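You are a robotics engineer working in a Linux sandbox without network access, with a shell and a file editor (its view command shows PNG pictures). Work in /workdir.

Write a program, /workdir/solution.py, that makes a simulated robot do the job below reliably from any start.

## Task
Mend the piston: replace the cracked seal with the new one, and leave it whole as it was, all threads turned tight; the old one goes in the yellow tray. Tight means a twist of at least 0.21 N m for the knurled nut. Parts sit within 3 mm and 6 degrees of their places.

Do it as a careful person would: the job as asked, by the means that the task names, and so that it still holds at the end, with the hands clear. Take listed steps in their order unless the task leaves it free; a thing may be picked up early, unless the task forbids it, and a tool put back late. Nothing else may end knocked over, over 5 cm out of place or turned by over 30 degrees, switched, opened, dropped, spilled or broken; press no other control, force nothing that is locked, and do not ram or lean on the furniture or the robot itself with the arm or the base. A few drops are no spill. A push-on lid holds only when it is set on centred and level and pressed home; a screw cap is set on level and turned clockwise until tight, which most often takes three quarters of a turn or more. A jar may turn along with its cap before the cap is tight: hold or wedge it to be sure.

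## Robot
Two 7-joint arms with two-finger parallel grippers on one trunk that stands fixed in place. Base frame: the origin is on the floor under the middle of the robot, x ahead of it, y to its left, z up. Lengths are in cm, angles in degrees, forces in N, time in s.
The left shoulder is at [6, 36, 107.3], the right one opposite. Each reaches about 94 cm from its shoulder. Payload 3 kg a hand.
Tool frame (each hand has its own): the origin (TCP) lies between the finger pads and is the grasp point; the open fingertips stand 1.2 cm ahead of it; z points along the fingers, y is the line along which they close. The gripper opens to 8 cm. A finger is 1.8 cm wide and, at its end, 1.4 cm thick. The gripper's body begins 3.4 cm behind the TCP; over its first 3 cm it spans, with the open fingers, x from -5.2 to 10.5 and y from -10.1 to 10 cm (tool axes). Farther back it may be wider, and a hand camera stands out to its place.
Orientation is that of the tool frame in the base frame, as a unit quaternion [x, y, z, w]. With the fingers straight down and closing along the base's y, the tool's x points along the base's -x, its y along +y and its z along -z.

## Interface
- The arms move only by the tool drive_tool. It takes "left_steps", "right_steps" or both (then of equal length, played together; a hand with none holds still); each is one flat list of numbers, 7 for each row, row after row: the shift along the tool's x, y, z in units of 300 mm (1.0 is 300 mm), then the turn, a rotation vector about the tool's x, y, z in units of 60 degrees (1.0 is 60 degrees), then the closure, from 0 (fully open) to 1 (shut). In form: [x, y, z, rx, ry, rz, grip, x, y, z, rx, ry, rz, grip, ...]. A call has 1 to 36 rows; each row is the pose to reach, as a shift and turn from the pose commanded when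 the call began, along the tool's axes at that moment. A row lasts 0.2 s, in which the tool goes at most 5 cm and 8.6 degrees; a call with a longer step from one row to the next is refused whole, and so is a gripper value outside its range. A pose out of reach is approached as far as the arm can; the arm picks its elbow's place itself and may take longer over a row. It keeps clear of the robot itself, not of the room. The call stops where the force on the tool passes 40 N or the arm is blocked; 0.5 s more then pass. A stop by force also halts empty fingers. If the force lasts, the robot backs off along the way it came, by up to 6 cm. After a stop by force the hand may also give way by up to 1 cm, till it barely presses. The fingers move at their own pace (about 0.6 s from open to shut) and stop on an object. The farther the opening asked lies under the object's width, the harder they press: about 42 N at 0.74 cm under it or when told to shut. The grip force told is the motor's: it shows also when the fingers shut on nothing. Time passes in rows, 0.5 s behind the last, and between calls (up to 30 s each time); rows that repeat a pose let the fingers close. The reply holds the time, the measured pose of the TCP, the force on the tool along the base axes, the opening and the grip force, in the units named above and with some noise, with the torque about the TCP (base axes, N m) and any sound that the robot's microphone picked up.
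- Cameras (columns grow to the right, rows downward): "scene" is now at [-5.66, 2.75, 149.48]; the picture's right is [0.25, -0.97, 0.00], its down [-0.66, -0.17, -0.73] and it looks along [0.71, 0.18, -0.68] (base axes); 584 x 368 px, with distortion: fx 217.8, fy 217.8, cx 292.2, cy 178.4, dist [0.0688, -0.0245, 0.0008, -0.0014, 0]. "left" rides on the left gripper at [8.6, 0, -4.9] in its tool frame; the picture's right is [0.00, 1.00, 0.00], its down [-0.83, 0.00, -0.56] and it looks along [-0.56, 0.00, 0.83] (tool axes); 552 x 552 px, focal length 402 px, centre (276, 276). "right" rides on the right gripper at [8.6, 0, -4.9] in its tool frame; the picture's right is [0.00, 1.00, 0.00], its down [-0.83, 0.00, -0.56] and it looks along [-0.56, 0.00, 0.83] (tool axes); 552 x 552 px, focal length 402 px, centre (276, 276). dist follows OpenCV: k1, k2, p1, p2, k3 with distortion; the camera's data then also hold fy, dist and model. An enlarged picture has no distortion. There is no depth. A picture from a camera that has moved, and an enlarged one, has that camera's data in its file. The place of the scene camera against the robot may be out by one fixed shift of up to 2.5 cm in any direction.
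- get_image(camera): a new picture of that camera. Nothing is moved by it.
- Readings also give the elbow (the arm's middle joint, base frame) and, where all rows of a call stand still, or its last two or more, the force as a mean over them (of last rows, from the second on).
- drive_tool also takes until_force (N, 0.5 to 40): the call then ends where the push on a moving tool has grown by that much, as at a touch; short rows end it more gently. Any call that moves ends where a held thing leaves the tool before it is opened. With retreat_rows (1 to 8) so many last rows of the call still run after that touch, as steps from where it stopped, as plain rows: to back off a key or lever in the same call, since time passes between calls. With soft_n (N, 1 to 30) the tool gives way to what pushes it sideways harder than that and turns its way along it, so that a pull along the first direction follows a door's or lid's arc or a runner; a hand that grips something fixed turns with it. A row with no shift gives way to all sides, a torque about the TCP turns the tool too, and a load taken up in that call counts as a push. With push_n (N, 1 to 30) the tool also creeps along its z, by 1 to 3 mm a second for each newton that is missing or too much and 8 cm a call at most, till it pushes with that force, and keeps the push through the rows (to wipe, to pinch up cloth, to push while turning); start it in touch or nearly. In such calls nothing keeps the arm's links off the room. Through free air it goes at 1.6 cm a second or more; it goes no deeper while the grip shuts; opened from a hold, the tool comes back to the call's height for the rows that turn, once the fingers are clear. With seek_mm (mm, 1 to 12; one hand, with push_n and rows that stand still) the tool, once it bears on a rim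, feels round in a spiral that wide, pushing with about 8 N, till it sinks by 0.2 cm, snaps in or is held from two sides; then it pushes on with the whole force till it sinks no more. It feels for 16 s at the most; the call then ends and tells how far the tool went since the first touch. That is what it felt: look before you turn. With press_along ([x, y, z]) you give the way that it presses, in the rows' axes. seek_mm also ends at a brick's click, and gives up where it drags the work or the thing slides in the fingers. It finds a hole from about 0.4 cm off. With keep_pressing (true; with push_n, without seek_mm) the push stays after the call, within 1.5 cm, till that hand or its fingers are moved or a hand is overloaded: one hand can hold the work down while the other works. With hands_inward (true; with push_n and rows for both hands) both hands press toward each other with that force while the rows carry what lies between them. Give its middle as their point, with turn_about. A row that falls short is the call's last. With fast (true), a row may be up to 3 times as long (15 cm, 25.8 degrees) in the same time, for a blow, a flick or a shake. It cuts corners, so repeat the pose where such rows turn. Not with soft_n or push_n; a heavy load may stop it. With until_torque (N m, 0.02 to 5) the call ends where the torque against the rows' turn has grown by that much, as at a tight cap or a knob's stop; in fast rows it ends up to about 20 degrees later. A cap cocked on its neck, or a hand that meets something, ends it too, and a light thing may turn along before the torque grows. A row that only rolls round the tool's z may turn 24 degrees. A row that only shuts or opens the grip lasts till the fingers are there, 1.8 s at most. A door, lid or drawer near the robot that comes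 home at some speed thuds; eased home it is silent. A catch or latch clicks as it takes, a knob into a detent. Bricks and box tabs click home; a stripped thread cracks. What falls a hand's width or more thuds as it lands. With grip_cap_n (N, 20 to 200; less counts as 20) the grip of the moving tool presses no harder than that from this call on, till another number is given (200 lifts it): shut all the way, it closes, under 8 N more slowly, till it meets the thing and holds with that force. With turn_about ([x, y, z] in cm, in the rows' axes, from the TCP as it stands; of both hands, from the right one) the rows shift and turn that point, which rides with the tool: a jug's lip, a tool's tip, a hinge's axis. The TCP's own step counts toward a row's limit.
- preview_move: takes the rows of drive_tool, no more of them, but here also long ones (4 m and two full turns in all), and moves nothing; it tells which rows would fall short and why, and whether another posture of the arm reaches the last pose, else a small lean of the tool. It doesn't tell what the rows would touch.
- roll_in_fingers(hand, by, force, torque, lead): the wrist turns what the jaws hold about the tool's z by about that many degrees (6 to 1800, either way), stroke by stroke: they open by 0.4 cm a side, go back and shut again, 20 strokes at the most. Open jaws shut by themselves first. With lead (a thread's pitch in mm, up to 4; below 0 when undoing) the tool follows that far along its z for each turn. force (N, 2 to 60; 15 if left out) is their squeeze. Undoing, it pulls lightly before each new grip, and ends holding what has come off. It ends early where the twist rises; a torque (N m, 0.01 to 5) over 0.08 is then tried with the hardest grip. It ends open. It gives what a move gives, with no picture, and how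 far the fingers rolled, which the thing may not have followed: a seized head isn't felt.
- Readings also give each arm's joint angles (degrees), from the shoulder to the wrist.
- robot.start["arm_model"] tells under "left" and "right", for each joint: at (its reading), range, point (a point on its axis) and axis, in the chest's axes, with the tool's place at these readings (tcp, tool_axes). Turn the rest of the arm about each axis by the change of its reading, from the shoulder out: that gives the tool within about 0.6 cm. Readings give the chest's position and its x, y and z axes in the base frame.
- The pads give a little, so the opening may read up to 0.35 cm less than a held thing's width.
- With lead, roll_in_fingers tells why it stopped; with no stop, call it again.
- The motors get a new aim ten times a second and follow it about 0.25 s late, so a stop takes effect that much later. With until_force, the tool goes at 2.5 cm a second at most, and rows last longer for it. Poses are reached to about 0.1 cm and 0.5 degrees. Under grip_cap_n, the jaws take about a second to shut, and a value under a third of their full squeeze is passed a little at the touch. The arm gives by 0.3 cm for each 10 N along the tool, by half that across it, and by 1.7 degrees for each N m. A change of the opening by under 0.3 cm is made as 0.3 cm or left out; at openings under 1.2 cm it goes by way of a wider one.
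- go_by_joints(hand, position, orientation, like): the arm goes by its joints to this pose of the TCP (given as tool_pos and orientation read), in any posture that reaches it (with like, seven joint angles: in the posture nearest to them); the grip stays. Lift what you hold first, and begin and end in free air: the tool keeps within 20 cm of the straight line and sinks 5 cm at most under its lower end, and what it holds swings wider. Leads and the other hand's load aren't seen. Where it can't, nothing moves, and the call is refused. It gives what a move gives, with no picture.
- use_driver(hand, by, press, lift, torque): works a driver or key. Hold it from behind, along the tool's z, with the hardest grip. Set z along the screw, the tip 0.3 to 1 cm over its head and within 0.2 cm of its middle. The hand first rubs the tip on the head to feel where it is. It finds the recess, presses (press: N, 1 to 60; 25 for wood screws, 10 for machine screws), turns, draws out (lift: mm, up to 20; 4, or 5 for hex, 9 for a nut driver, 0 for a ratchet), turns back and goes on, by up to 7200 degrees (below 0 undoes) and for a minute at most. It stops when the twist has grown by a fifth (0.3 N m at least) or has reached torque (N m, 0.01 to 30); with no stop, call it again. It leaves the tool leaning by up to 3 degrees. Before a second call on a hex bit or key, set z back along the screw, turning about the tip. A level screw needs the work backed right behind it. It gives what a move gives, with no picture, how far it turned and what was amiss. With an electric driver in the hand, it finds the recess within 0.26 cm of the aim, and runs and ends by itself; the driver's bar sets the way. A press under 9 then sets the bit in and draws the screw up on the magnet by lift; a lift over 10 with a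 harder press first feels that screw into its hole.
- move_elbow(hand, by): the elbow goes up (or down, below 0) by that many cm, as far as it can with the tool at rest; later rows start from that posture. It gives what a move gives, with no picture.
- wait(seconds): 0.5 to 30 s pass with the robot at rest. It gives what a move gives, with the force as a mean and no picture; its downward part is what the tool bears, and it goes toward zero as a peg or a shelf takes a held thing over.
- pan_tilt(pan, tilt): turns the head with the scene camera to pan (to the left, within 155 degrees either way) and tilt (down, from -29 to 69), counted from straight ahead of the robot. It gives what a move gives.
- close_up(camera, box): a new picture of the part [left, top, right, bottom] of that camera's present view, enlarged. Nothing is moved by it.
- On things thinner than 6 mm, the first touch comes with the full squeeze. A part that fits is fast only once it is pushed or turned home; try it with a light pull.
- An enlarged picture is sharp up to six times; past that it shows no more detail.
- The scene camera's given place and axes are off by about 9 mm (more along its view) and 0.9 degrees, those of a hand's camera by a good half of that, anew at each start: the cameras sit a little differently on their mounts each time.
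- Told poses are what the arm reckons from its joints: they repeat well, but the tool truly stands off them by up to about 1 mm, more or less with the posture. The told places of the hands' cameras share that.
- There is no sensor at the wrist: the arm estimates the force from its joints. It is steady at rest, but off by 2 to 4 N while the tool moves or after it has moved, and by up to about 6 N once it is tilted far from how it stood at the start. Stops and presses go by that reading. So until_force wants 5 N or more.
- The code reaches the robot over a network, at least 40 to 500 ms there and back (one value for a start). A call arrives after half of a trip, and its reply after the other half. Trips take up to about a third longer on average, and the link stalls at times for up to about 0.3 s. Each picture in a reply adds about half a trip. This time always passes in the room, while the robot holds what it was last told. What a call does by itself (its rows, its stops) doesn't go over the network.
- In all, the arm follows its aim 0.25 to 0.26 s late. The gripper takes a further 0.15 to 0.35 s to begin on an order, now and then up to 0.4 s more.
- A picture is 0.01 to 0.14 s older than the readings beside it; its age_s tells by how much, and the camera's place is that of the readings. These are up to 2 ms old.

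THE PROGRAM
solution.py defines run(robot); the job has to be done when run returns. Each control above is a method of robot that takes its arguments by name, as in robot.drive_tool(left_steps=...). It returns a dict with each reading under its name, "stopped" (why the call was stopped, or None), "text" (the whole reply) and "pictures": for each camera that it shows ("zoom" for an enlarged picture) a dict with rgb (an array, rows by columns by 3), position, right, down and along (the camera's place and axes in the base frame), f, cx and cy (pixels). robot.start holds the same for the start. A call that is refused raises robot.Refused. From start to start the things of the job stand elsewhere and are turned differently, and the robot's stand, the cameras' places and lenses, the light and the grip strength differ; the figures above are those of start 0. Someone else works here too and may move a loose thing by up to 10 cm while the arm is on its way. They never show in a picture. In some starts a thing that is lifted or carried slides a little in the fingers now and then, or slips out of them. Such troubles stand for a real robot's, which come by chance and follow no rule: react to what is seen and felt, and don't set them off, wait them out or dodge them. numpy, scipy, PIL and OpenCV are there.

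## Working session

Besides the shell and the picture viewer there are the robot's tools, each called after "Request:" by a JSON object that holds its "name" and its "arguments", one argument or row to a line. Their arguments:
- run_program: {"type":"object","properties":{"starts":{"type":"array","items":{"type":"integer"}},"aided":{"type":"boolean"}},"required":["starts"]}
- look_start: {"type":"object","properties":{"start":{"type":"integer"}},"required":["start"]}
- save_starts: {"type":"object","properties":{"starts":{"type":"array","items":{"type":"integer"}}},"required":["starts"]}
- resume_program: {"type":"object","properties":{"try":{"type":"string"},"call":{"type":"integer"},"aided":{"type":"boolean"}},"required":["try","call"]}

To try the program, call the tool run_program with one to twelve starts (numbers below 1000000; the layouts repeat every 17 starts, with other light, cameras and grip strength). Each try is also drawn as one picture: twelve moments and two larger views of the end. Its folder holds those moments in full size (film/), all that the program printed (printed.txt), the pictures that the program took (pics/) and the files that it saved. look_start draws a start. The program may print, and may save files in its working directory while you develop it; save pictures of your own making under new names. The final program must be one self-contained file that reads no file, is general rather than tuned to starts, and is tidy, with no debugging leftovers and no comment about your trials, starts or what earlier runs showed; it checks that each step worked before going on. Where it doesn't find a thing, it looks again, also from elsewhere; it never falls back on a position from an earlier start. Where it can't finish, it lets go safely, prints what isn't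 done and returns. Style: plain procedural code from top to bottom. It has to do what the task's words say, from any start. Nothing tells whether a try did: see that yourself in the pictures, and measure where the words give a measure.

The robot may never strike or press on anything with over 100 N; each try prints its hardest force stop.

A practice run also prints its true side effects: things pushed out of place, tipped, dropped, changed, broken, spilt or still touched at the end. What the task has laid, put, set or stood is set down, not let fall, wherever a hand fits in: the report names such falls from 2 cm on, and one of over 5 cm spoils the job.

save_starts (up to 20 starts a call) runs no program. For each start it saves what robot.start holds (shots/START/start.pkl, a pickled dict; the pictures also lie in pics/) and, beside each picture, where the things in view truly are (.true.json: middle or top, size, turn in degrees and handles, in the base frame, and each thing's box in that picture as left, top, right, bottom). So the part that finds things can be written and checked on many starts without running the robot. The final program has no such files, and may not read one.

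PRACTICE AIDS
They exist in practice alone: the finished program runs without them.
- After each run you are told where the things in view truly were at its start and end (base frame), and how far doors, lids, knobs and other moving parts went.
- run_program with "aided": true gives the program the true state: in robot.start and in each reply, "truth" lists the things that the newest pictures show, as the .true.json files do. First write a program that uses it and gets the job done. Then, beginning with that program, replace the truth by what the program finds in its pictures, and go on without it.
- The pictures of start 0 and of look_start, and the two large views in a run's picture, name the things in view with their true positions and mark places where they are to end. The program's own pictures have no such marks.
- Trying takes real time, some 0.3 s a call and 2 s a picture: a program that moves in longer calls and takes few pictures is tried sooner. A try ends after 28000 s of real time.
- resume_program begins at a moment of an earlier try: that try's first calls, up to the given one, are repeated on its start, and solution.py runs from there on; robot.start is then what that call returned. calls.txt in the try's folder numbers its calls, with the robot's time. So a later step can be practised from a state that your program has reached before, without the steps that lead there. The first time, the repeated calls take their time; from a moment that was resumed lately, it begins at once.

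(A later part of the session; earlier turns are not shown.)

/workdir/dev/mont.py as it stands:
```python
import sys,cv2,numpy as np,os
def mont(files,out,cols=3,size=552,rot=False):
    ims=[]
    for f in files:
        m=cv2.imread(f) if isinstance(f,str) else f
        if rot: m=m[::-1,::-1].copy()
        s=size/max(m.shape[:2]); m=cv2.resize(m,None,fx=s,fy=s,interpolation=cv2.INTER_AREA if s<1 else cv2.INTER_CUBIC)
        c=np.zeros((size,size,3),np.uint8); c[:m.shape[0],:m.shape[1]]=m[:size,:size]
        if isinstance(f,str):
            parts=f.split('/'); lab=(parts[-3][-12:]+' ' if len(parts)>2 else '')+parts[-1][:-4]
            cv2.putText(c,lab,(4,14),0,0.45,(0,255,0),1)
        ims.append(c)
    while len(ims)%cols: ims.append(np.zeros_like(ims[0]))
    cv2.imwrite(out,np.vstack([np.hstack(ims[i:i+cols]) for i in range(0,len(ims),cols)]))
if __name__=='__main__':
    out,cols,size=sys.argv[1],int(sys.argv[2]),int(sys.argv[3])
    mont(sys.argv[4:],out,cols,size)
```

Request:
{"name": "resume_program", "arguments": {
  "try": "022_start117",
  "call": 119,
  "aided": true
}}

```text
start 117: the program ran to its end; ended at 313 s after 75 calls; force stops 0; side effects: none; picture: runs/026_start117/film.png
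truly, at the start (base frame, cm): new seal middle [67.9, 20.1, 74.5], turned 132.0 degrees; brass crown disc middle [75.3, 23.7, 83.1], turned -45.0 degrees; knurled nut middle [75.3, 23.7, 84.4], turned -45.0 degrees; cracked seal middle [75.3, 23.7, 82.1], turned -45.0 degrees; tray top [84.0, 6.3, 74.4], turned -59.0 degrees; brass pommel middle [50.1, 31.7, 74.9], turned -45.0 degrees; walnut tamper grip middle [53.0, 37.5, 75.8], turned -45.0 degrees; blue levelling collar middle [59.3, 42.3, 74.5], turned -45.0 degrees; tamping disc middle [65.2, 48.6, 77.7], turned -45.0 degrees; red towel middle [37.5, 63.4, 76.2], its own corners [[34.0, 59.0, 74.3], [45.9, 56.8, 75.3], [45.7, 62.0, 74.3], [27.9, 70.1, 74.3]], 22% lying open
truly, at the end (base frame, cm): new seal middle [67.9, 20.1, 74.5], turned 132.0 degrees; brass crown disc middle [75.3, 23.7, 83.1], turned -45.0 degrees; knurled nut middle [75.3, 23.7, 84.4], turned 118.0 degrees; cracked seal middle [75.3, 23.7, 82.1], turned -45.0 degrees; tray top [84.0, 6.3, 74.4], turned -59.0 degrees; yellow tray middle [84.0, 6.3, 75.1], turned -59.0 degrees; blue levelling collar middle [59.3, 42.3, 74.5], turned -45.0 degrees; walnut tamper grip middle [53.0, 37.5, 75.8], turned -45.0 degrees; leaflet middle [100.0, 39.2, 87.3], turned -34.0 degrees; brass pommel middle [50.1, 31.7, 74.9], turned -45.0 degrees; tamping disc middle [65.2, 48.6, 77.7], turned -45.0 degrees; door middle [47.5, -54.6, 99.9], turned to 0.0 degrees (shut 0.0, open 100.0)
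truly, parts that move: door turns from 0 (shut) to 100 (open) degrees: 0 at the start, 0 to 0 on the way, 0 at the end
held nut
False
```

```bash
cd /workdir && cut -c1-210 runs/026_start117/out.txt; python dev/mont.py /tmp/m.png 5 320 runs/026_start117/fit*.jpg
```

```text
 192.9 squared -28.5 [11.9, 33.8, -2.3, 87.3, 1.4, 58.9, -0.7] [ 0.    0.01 -0.02]
 192.9 survey [75.31 23.64 81.58] 2054 409 {'new': ([67.9, 20.1, 74.5], 132.0, 0), 'bra': ([75.3, 23.7, 83.1], -45.0, 0), 'knu': ([73.1, 15.3, 74.8], 119.0, 180), 'cra': ([75.3, 23.7, 82.1], -45.0, 0), 'tra': (
 192.9 find nut [73.06 15.39 74.98] 0.512 
 192.9 plan nut [73.06 15.39 74.98] [0. 0. 1.] room 0.379 (63, 0)
 203.1   fit 1 nut [73.14 15.39 74.5 ] off [ 0.08  0.   -0.48] lean 2.196 q 0.428 
 203.1 changes [[72.56, 15.14, 74.98], [85.81, 24.39, 74.98]]
 203.1 plan nut [72.56 15.14 74.98] [0. 0. 1.] room 0.051 (53, 0)
 209.8   fit 2 nut [73.46 15.6  74.63] off [ 0.9   0.46 -0.35] lean 27.766 q 0.473 
 209.8 plan nut [85.81 24.39 74.98] [0. 0. 1.] room 0.538 (-158, -12)
 225.2   fit 3 nut [85.49 24.06 75.72] off [-0.32 -0.33  0.74] lean 0.613 q 0.071 
 248.6 survey [72.32 33.18 81.58] 2055 549 
 248.6 find nut [72.56 15.89 74.98] 0.478 
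 248.6 plan nut [72.56 15.89 74.98] [0. 0. 1.] room 0.783 (83, 9)
 259.1   fit 4 nut [73.18 15.57 74.41] off [ 0.62 -0.32 -0.57] lean 8.338 q 0.409 
 259.1 changes []
 277.2 survey [78.3  14.1  81.58] 1926 226 
 277.2 find nut [73.06 15.39 74.98] 0.382 
 277.2 plan nut [73.06 15.39 74.98] [0. 0. 1.] room 1.121 (93, 9)
 288.2   fit 5 nut [73.1  15.32 74.74] off [ 0.04 -0.07 -0.24] lean 2.736 q 0.417 
 299.1   fit 6 nut [73.07 15.36 74.9 ] off [-0.03  0.04  0.16] lean 1.724 q 0.391 
 306.8 gripped nut [73.01 15.36 75.55] 2.81 32.2 {'knu': ([73.0, 15.3, 74.8], 119.0, 180)}
 311.0   fit 7 nut [75.36 24.12 86.72] off [-0.01  0.44 -0.78] lean 2.745 q 0.342 {'knu': ([75.3, 23.6, 87.4], 119.0, 180)}
 313.0 END {'knu': ([75.3, 23.7, 84.4], 118.0, 180)}
```

View /tmp/m.png

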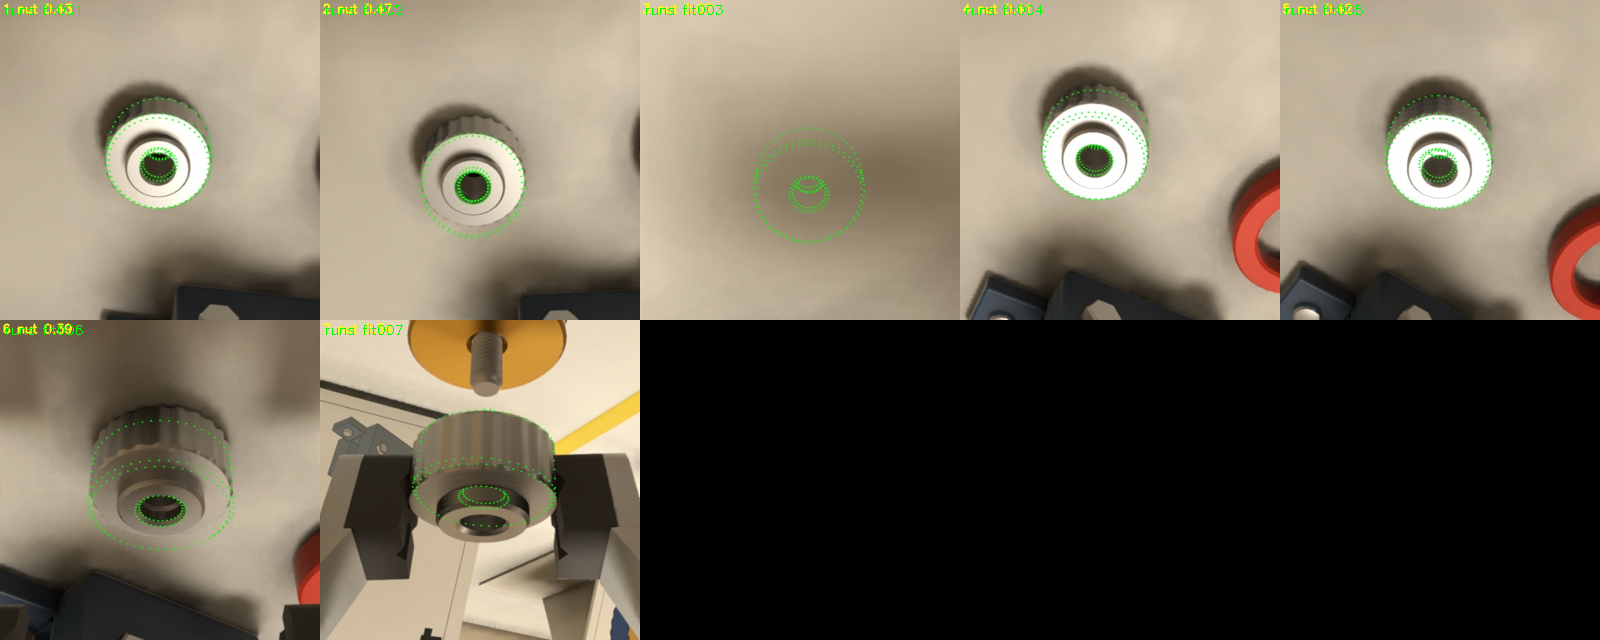

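```bash
cd /workdir && wc -l dev/main.py && sed -n 1,420p dev/main.py
```

```text
1350 dev/main.py
"""Replace the cracked seal of the piston that stands in the vise.

One arm takes off the nut and the crown disc, lays the old seal in the yellow tray and puts the
new seal, the disc and the nut back. All parts are round, so each is modelled as a few chamfered
rings, which are matched to the edges and colours in the pictures. Lengths are in cm.
"""
from types import SimpleNamespace

import cv2
import numpy as np
from scipy.optimize import least_squares
from scipy.spatial import cKDTree
from scipy.spatial.transform import Rotation

UP = np.array([0.0, 0.0, 1.0])

# A ring is (inner radius, outer radius, bottom, top, chamfer, colour), measured from its part's
# origin: the middle of a loose part, and for the piston the shoulder that the seal sits on.
CORE = [(0, 2.0, -1.6, 0, 0.1, "brass"), (0, 1.35, 0, 1.0, 0.1, "brass"),
        (0, 0.4, 1.0, 3.4, 0.11, None)]
VISE = [(0, 2.0, -6.5, -3.4, 0.1, "navy")]
SPIGOT_TOP, STUD_TOP, PISTON_TOP, PISTON_OVER_TABLE = 1.0, 3.4, 3.6, 7.6
PITCH = 0.125
TRAY_SIZE, TRAY_FLOOR, TRAY_RIM = np.array([12.0, 9.5]), 0.4, 2.2
USUAL_TABLE_HEIGHT = 74.0

# rest and seat: height of the part's middle over the table and on the piston; grasp: height of the
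# TCP over that middle; squeeze and opening: the jaws' width to hold it and to pass over it;
# most_lean: 180 degrees if it has a wrong way up.
NUT = SimpleNamespace(
    name="nut", rest=1.0, seat=3.0, grasp=0.55, width=2.9, squeeze=2.0, opening=4.4,
    soft=False, most_lean=180,
    rings=[(0.43, 0.9, -1.0, -0.52, 0.08, None), (0.43, 1.46, -0.6, 0.6, 0.08, "steel")])
DISC = SimpleNamespace(
    name="crown disc", rest=0.5, seat=1.5, grasp=0.9, width=4.0, squeeze=3.2, opening=5.4,
    soft=False, most_lean=90, rings=[(0.43, 2.0, -0.5, 0.5, 0.1, "brass")])
OLD_SEAL = SimpleNamespace(
    name="old seal", rest=0.5, seat=0.5, grasp=0.85, width=4.3, squeeze=3.55, opening=5.6,
    soft=True, most_lean=90, rings=[(1.4, 2.15, -0.5, 0.5, 0.12, "black")])
NEW_SEAL = SimpleNamespace(
    name="new seal", rest=0.5, seat=0.5, grasp=0.85, width=4.3, squeeze=3.55, opening=5.6,
    soft=True, most_lean=90, rings=[(1.4, 2.15, -0.5, 0.5, 0.12, "red")])

# Boxes (lowest corner, highest corner) in the tool frame: gripper body, camera, wrist.
HAND_BOXES = [((-5.2, -10.2, -14), (4, 10.2, -3.4)), ((0, -2.6, -14), (10.6, 2.6, -3.4)),
              ((-7, -7, -30), (7, 7, -12))]
FINGERTIP, FINGER_WIDTH = 1.2, 1.8
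FINGER_ROW = 370  # the fingers and what they hold fill the hand's picture below this row
HOVER = PISTON_TOP + 3.0  # TCP height over the piston's origin at which a held part clears the stud
SWING = 100  # the wrist works this many degrees to either side of the arm's own heading
TILT_RANGE = (-44, 32)  # within these tilts only the fingertips reach down to the table
LEANING = 10  # degrees from which a part does not count as upright
MOST_ROWS = 22  # keeps the turn of one call under half a circle
ARM_REACH = 70.0  # from the shoulder to the wrist
# The nut needs 0.21 N m. The arm's torque reading is rough, so it is asked to show more.
TIGHT_ENOUGH, FINGER_TIGHT = 0.3, 0.42


class Unfinished(Exception):
    """A step that could not be done."""
import builtins, pickle  #DBG
def dbg(job, *a):  #DBG
    np.set_printoptions(precision=2, suppress=True, linewidth=200)  #DBG
    builtins.print("%6.1f" % job.reply.get("clock", 0), *[round(float(x), 3) if isinstance(x, (float, np.floating)) else x for x in a], file=open("out.txt", "a"))  #DBG
def dbg_truth(job, reply):  #DBG
    for t in reply.get("truth") or []:  #DBG
        if t["name"] in ("knurled nut", "brass crown disc", "cracked seal", "new seal", "tray"):  #DBG
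            job.__dict__.setdefault("T", {})[t["name"][:3]] = (t.get("centre") or t.get("top"), t.get("yaw"), t.get("tilt"))  #DBG
def dbg_news(job):  #DBG
    T, S = job.__dict__.setdefault("T", {}), job.__dict__.setdefault("S", {})  #DBG
    new = {k: v for k, v in T.items() if S.get(k) != v}; S.update(T)  #DBG
    return new or ""  #DBG
def dbg_draw(job, view, rings, base, lean, tag):  #DBG
    im = view.rgb[:, :, ::-1].copy(); pts, _ = outline(rings, (view.eye - base) @ lean)  #DBG
    for u, v in project(view, pts @ lean.T + base) - 0.5: cv2.circle(im, (int(np.clip(u, -99, 999) * 16), int(np.clip(v, -99, 999) * 16)), 14, (0, 255, 0), -1, cv2.LINE_AA, 4)  #DBG
    job.n = getattr(job, "n", 0) + 1; cv2.putText(im, "%d %s" % (job.n, tag), (4, 22), 0, 0.7, (0, 255, 255), 2); cv2.imwrite("fit%03d.jpg" % job.n, im)  #DBG
    return job.n  #DBG


# ---------------------------------------------------------------- pictures

def unit(vector):
    return vector / np.linalg.norm(vector, axis=-1, keepdims=True)


def heading_to(vector):
    return np.degrees(np.arctan2(vector[1], vector[0]))


def along(heading):
    return np.array([np.cos(np.radians(heading)), np.sin(np.radians(heading)), 0.0])


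def level_distance(points, place):
    return np.linalg.norm((points - place)[..., :2], axis=-1)


def white_of(rgb):
    """The colour of the plainest bright surface in a picture, which is the table."""
    pixels = rgb.reshape(-1, 3)[::7].astype(np.float32) + 1
    pixels = pixels[pixels.mean(1) >= np.median(pixels.mean(1))]
    tint = 1 - pixels.min(1) / pixels.max(1)
    return np.median(pixels[tint <= np.median(tint)], axis=0)


def make_view(picture, white=None, mount=np.zeros(6)):
    """A picture with its camera; mount is the camera's shift and turn from its told pose."""
    u, _, vt = np.linalg.svd(np.array([picture["right"], picture["down"], picture["along"]]))
    axes = u @ vt
    return SimpleNamespace(
        rgb=picture["rgb"], white=white_of(picture["rgb"]) if white is None else white,
        eye=np.array(picture["position"]) + mount[:3] @ axes,
        axes=Rotation.from_rotvec(mount[3:]).as_matrix().T @ axes,
        focal=picture["f"], centre=np.array([picture["cx"], picture["cy"]]), cache={})


def project(view, points):
    local = (points - view.eye) @ view.axes.T
    return view.centre + view.focal * local[..., :2] / np.maximum(local[..., 2:], 0.1)


def sample(image, pixels):
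    """The image's values at pixel positions of any shape; zero outside it."""
    flat = (pixels - 0.5).astype(np.float32).reshape(-1, 2)
    table = np.vstack([flat, np.zeros((-len(flat) % 1024, 2), np.float32)]).reshape(-1, 1024, 2)
    values = cv2.remap(image, table, None, cv2.INTER_LINEAR).reshape((-1,) + image.shape[2:])
    return values[:len(flat)].reshape(pixels.shape[:-1] + image.shape[2:])


def share_in_picture(view, pixels):
    """The share of each set of pixels that lies in the picture; a small share counts as 0.7."""
    inside = ((pixels > 1) & (pixels < np.array(view.rgb.shape[1::-1]) - 1)).all(-1)
    return np.maximum(inside.mean(-1), 0.7)


def turned(view, lean):
    """The same view, in the axes of a part that leans."""
    return SimpleNamespace(**{**vars(view), "eye": view.eye @ lean, "axes": view.axes @ lean})


def colour_map(view, colour):
    """How far each pixel has the named colour, from 0 to 1."""
    if colour not in view.cache:
        balanced = (cv2.GaussianBlur(view.rgb, (0, 0), 0.7) / view.white).astype(np.float32)
        hue, sat, val = cv2.split(cv2.cvtColor(balanced, cv2.COLOR_RGB2HSV))
        hue = (hue + 60) % 360 - 60
        terms = {
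            "brass": [(hue, 17, 24), (hue, 43, 40), (sat, 0.2, 0.35), (val, 0.15, 0.3)],
            "yellow": [(hue, 29, 34), (hue, 64, 58), (sat, 0.22, 0.36), (val, 0.08, 0.16)],
            "red": [(hue, -20, -10), (hue, 20, 14), (sat, 0.2, 0.35), (val, 0.1, 0.2)],
            "navy": [(hue, 180, 200), (hue, 260, 240), (sat, 0.08, 0.2), (val, 0.7, 0.5)],
            "black": [(val, 0.5, 0.33), (sat, 0.7, 0.5)],
            "steel": [(sat, 0.5, 0.3), (val, 0.2, 0.35)],
            "table": [(sat, 0.45, 0.35), (val, 0.15, 0.25)],
        }[colour]
        view.cache[colour] = np.prod(
            [np.clip((x - no) / (yes - no), 0, 1) for x, no, yes in terms], axis=0)
    return view.cache[colour]


def smoothed(view, blur):
    return cv2.GaussianBlur(np.sqrt(view.rgb.astype(np.float32) / 255), (0, 0), blur)


def edge_map(view, blur):
    """Each pixel's edge as a vector of twice its angle, whose length levels off with contrast."""
    if blur not in view.cache:
        image = smoothed(view, blur)
        gx, gy = (cv2.Sobel(image, -1, *order, scale=blur / 8) for order in ((1, 0), (0, 1)))
        edges = np.dstack([(gx * gx - gy * gy).sum(2), 2 * (gx * gy).sum(2)])
        contrast = np.sqrt(np.linalg.norm(edges, axis=2, keepdims=True)) + 1e-6
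        view.cache[blur] = edges / (contrast * (contrast + 0.02))
    return view.cache[blur]


# ---------------------------------------------------------------- matching round parts

def piston_rings(parts):
    return CORE + [(inner, outer, bottom + part.seat, top + part.seat, chamfer, colour)
                   for part in parts for inner, outer, bottom, top, chamfer, colour in part.rings]


def circle(radius, height, count):
    angles = np.linspace(0, 2 * np.pi, count, endpoint=False)
    return np.c_[radius * np.cos(angles), radius * np.sin(angles), np.full(count, height)]


def visible(rings, points, eye):
    """Which points on the rings the rings themselves do not hide."""
    path = points[:, None] + unit(eye - points)[:, None] * np.geomspace(0.05, 6, 50)[:, None]
    radius, height = np.hypot(path[..., 0], path[..., 1]), path[..., 2]
    hidden = np.zeros(len(points), bool)
    for inner, outer, bottom, top, chamfer, _ in rings:
        across = np.minimum(outer - radius, radius - inner) if inner else outer - radius
        deep = np.minimum(height - bottom, top - height)
        hidden |= ((across > 0.012) & (deep > -0.012) & (across + deep > chamfer + 0.012)).any(1)
    return ~hidden


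def outline(rings, eye):
    """Points on the edges of the rings that show from eye, and the edges' directions there."""
    points, tangents = [], []
    for inner, outer, bottom, top, chamfer, _ in rings:
        near, far, step = (top, bottom, chamfer) if eye[2] > bottom else (bottom, top, -chamfer)
        corners = [(outer, far + step), (outer, near - step), (outer - chamfer, near)]
        if inner:
            corners += [(inner + chamfer, near), (inner, near - step), (inner, far + step)]
        for radius, height in corners:
            points.append(circle(radius, height, int(20 + 22 * radius)))
            tangents.append(np.cross(UP, points[-1]) / radius)
        heights = np.arange(bottom + chamfer + 0.1, top - chamfer, 0.2)[:, None]
        graze = np.degrees(np.arccos(min(1, outer / np.hypot(eye[0], eye[1]))))
        for side in (-graze, graze):
            points.append(outer * along(heading_to(eye) + side) + heights * UP)
            tangents.append(np.tile(UP, (len(heights), 1)))
    points, tangents = np.vstack(points), np.vstack(tangents)
    shown = visible(rings, points, eye)
    return points[shown], tangents[shown]


def faces(rings, eye):
    """For each colour of the rings, points on their faces that show from eye."""
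    found = {}
    for inner, outer, bottom, top, _, colour in rings:
        near = top if eye[2] > bottom else bottom
        points = np.vstack([circle(outer, (bottom + top) / 2, 24),
                            circle(outer - 0.38 if inner else outer / 2, near, 18)])
        found.setdefault(colour, []).extend(points[visible(rings, points, eye)])
    return {colour: np.array(points) for colour, points in found.items() if colour and points}


def edge_normals(view, points, tangents):
    pixels = project(view, points)
    ahead = unit(project(view, points + 0.01 * tangents) - pixels)
    return pixels, np.c_[-ahead[:, 1], ahead[:, 0]]


def colour_match(view, rings, places):
    scores = []
    for colour, points in faces(rings, view.eye - places.mean(0)).items():
        pixels = project(view, places[:, None] + points)
        scores.append(sample(colour_map(view, colour), pixels).mean(1) / share_in_picture(view, pixels))
    return np.min(scores, axis=0)


def match(view, rings, places, step):
    """How well the picture shows the rings at each of some places that lie step apart."""
    middle = places.mean(0)
    score = colour_match(view, rings, places)
    likely = score > 0.3
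    if likely.any():
        points, tangents = outline(rings, view.eye - middle)
        nx, ny = edge_normals(view, points + middle, tangents)[1].T
        blur = round(max(0.8, 0.6 * step * view.focal / np.linalg.norm(middle - view.eye)), 1)
        pixels = project(view, places[likely, None] + points)
        agreement = sample(edge_map(view, blur), pixels) * np.c_[nx * nx - ny * ny, 2 * nx * ny]
        score[likely] *= agreement.sum(2).mean(1) / share_in_picture(view, pixels[:, ::4])
    return score * likely


def lattice(half_sizes, steps):
    ticks = [np.arange(-round(half / step), round(half / step) + 1) * step
             for half, step in zip(half_sizes, steps)]
    return np.stack(np.meshgrid(*ticks, indexing="ij"), -1)


def search_level(views, rings, middle, span, avoid=()):
    """The place at the height of middle where all the views show the rings best, and its score."""
    tile = lattice((4, 4, 0), (0.25, 0.25, 1)).reshape(-1, 3)
    best, best_score = middle, 0.0
    for centre in middle + lattice((span - 4, span - 4, 0), (8, 8, 1)).reshape(-1, 3):
        pixel = project(views[0], centre)
        margin = 6 * views[0].focal / np.linalg.norm(centre - views[0].eye)
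        if (pixel < -margin).any() or (pixel - margin > views[0].rgb.shape[1::-1]).any():
            continue
        score = np.min([match(view, rings, centre + tile, 0.25) for view in views], axis=0)
        for place in avoid:
            score[level_distance(centre + tile, place) < 2] = 0
        if score.max() > best_score:
            best, best_score = centre + tile[score.argmax()], score.max()
    return best, best_score


def search_around(view, rings, guess, span, step):
    """The place within span of the guess where the view shows the rings best, and its score."""
    ray = unit(guess - view.eye)
    side = unit(np.cross(ray, view.axes[1]))
    stride = min(step * np.linalg.norm(guess - view.eye) / 2.5, 0.9)
    offsets = lattice((span, span, max(span, 2 * stride)), (step, step, stride))
    places = guess + offsets.reshape(-1, 3) @ np.array([side, np.cross(ray, side), ray])
    score = match(view, rings, places, step)
    return places[score.argmax()] if score.max() > 0 else guess, score.max()


def nearest_edges(view, points, tangents, reach):
    """The picture's edges near the points: their pixels, normals and weights, and pixels per cm."""
    pixels, normals = edge_normals(view, points, tangents)
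    scale = view.focal / np.linalg.norm(points.mean(0) - view.eye)
    blur = max(0.7, 0.012 * scale)
    across = np.arange(-np.ceil(2 * reach * scale) - 3, np.ceil(2 * reach * scale) + 4) / 2
    lengthwise = np.linspace(-0.04, 0.04, 5)[:, None] * scale
    grid = (pixels[:, None, None] + across[:, None, None] * normals[:, None, None]
            + lengthwise * (normals[:, ::-1] * [1, -1])[:, None, None])
    profile = sample(smoothed(view, blur), grid).mean(2)
    slope = np.linalg.norm(profile[:, 2:] - profile[:, :-2], axis=2)
    before, here, after, across = slope[:, :-2], slope[:, 1:-1], slope[:, 2:], across[2:-2]
    peaks = here * (here >= before) * (here > after) * np.exp(-(across / (reach * scale)) ** 2)
    pick = np.arange(len(points)), peaks.argmax(1)
    bend = np.minimum(before[pick] - 2 * here[pick] + after[pick], -1e-9)
    offset = across[pick[1]] + 0.25 * (before[pick] - after[pick]) / bend
    usable = ((peaks[pick] > 0) & (grid.min((1, 2)) > 1).all(1)
              & (grid.max((1, 2)) < np.array(view.rgb.shape[1::-1]) - 1).all(1))
    weights = usable * here[pick] / (here[pick] + 0.02 / blur)
    return pixels + np.where(usable, offset, 0)[:, None] * normals, normals, weights, scale


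def fit(view, rings, guess, span, lean=None):
    """Fit the rings, upright or from a guess of their lean. Gives their pose and the fit's quality."""
    stiffness, reaches = (50, (0.07, 0.04)) if lean is None else (0.05, (0.1, 0.07, 0.05, 0.04))
    lean = np.eye(3) if lean is None else lean
    if lean[2, 2] < 1:
        reaches = (0.25, 0.16) + reaches
    view = turned(view, lean)
    guess, _ = search_around(view, rings, guess @ lean, span, 0.12)
    pose = np.r_[search_around(view, rings, guess, 0.16, 0.04)[0], 0, 0]

    def tipped(pose):
        return Rotation.from_rotvec([pose[3], pose[4], 0]).as_matrix()

    def misses(pose):
        return ((project(view, points @ tipped(pose).T + pose[:3]) - edges) * normals).sum(1) / scale

    for reach in reaches:
        turn = tipped(pose)
        points, tangents = outline(rings, (view.eye - pose[:3]) @ turn)
        edges, normals, weights, scale = nearest_edges(
            view, points @ turn.T + pose[:3], tangents @ turn.T, reach)
        pose = least_squares(lambda pose: np.r_[misses(pose) * weights, pose[3:] * stiffness],
                             pose, loss="soft_l1" if reach > 0.08 else "cauchy", f_scale=0.008).x
    agreement = (weights * (np.abs(misses(pose)) < 0.03)).mean() / share_in_picture(view, edges)
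    axis = lean @ tipped(pose)[:, 2]
    return SimpleNamespace(
        place=lean @ pose[:3], axis=axis, degrees=np.degrees(np.arccos(np.clip(axis[2], -1, 1))),
        lean=lean @ tipped(pose),  #DBG
        quality=agreement * min(1, colour_match(view, rings, pose[None, :3])[0] / 0.6))


def leans(angles):
    """Turns that lean a part by each of the angles, toward sides about 20 degrees apart."""
    found = []
    for angle in angles:
        count = max(1, round(18 * np.sin(np.radians(angle))))
        found += [Rotation.from_rotvec(angle * along(side), degrees=True).as_matrix()
                  for side in np.arange(count) * 360 / count]
    return found


def fit_part(view, part, guess, span, most_lean):
    """Fit a loose part. It is taken to be about upright unless a leaning pose fits clearly better."""
    def promise(lean):
        return search_around(turned(view, lean), part.rings, guess @ lean, span, 0.25)[1]

    upright = fit(view, part.rings, guess, span, np.eye(3))
    angles = range(15 if upright.quality < 0.5 else 180, most_lean + 1, 15)
    fits = [fit(view, part.rings, guess, span, lean)
            for lean in sorted(leans(angles), key=promise)[-4:]]
    best = max(fits, key=lambda found: found.quality, default=upright)
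    return best if best.quality > max(upright.quality + 0.08, 0.42) else upright


def resting_height(part, axis):
    """How high a part's middle is over its lowest point while it leans along an axis."""
    return max(outer * np.hypot(axis[0], axis[1]) - height * axis[2]
               for _, outer, bottom, top, _, _ in part.rings for height in (bottom, top))


# ---------------------------------------------------------------- tray and obstacles

def ground_grid(middle, height):
    return lattice((34, 34, 0), (0.25, 0.25, 1))[:, :, 0] + at_height(middle, height)


def changes(job, sets):
    """Places on the table that a survey shows unlike the first one did, the most changed first."""
    ground = ground_grid(job.piston, job.table + 1)

    def change(*views):
        old, new = (sample(smoothed(view, 1.0)[:FINGER_ROW], project(view, ground)) for view in views)
        shown = (np.minimum(old, new) > 0.05).all(2)
        ratio = np.log((new + 0.05) / (old + 0.05))
        difference = np.linalg.norm(ratio - np.median(ratio[shown], axis=0), axis=2)
        return cv2.GaussianBlur(np.minimum(difference, 0.25) * shown, (0, 0), 4)

    if np.linalg.norm(sets[0][0].eye - job.first_views[0][0].eye) > 1:
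        return []
    score = np.max([np.minimum(change(old[0], new[0]), change(old[1], new[1]))
                    for old, new in zip(job.first_views, sets)], axis=0)
    peaks = (score == cv2.dilate(score, np.ones((25, 25)))) & (score > 0.11)
    return ground[peaks][np.argsort(-score[peaks])][:10]


def find_tray(job, views, middle):
    """The tray's floor, heading and score, from the yellow rectangle in some views."""
    ground = ground_grid(middle, job.table + TRAY_FLOOR)
    votes, count = 0, 0
    for view in views:
        pixels = project(view, np.array([ground, ground + (TRAY_RIM - TRAY_FLOOR) * UP]))
        shown = sample(np.ones_like(colour_map(view, "yellow"))[:FINGER_ROW], pixels).min(0)
        votes += shown * (sample(colour_map(view, "yellow"), pixels).min(0) - 0.5)
        count += shown
    patch = lattice((10, 10), (0.25, 0.25))
    best = SimpleNamespace(score=-1.0)
    for heading in range(0, 180, 5):
        axes = np.array([along(heading)[:2], along(heading + 90)[:2]])
        beyond = (np.abs(patch @ axes.T) - TRAY_SIZE / 2).max(2)
        inside, border = (beyond < 0) * np.where(beyond > -2, 1, 0.3), (beyond >= 0) & (beyond < 1.8)
        score = cv2.filter2D(votes / np.maximum(count, 1), -1,
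                             inside / inside.sum() - border / border.sum(),
                             borderType=cv2.BORDER_CONSTANT)
        if score.max() > best.score:
```

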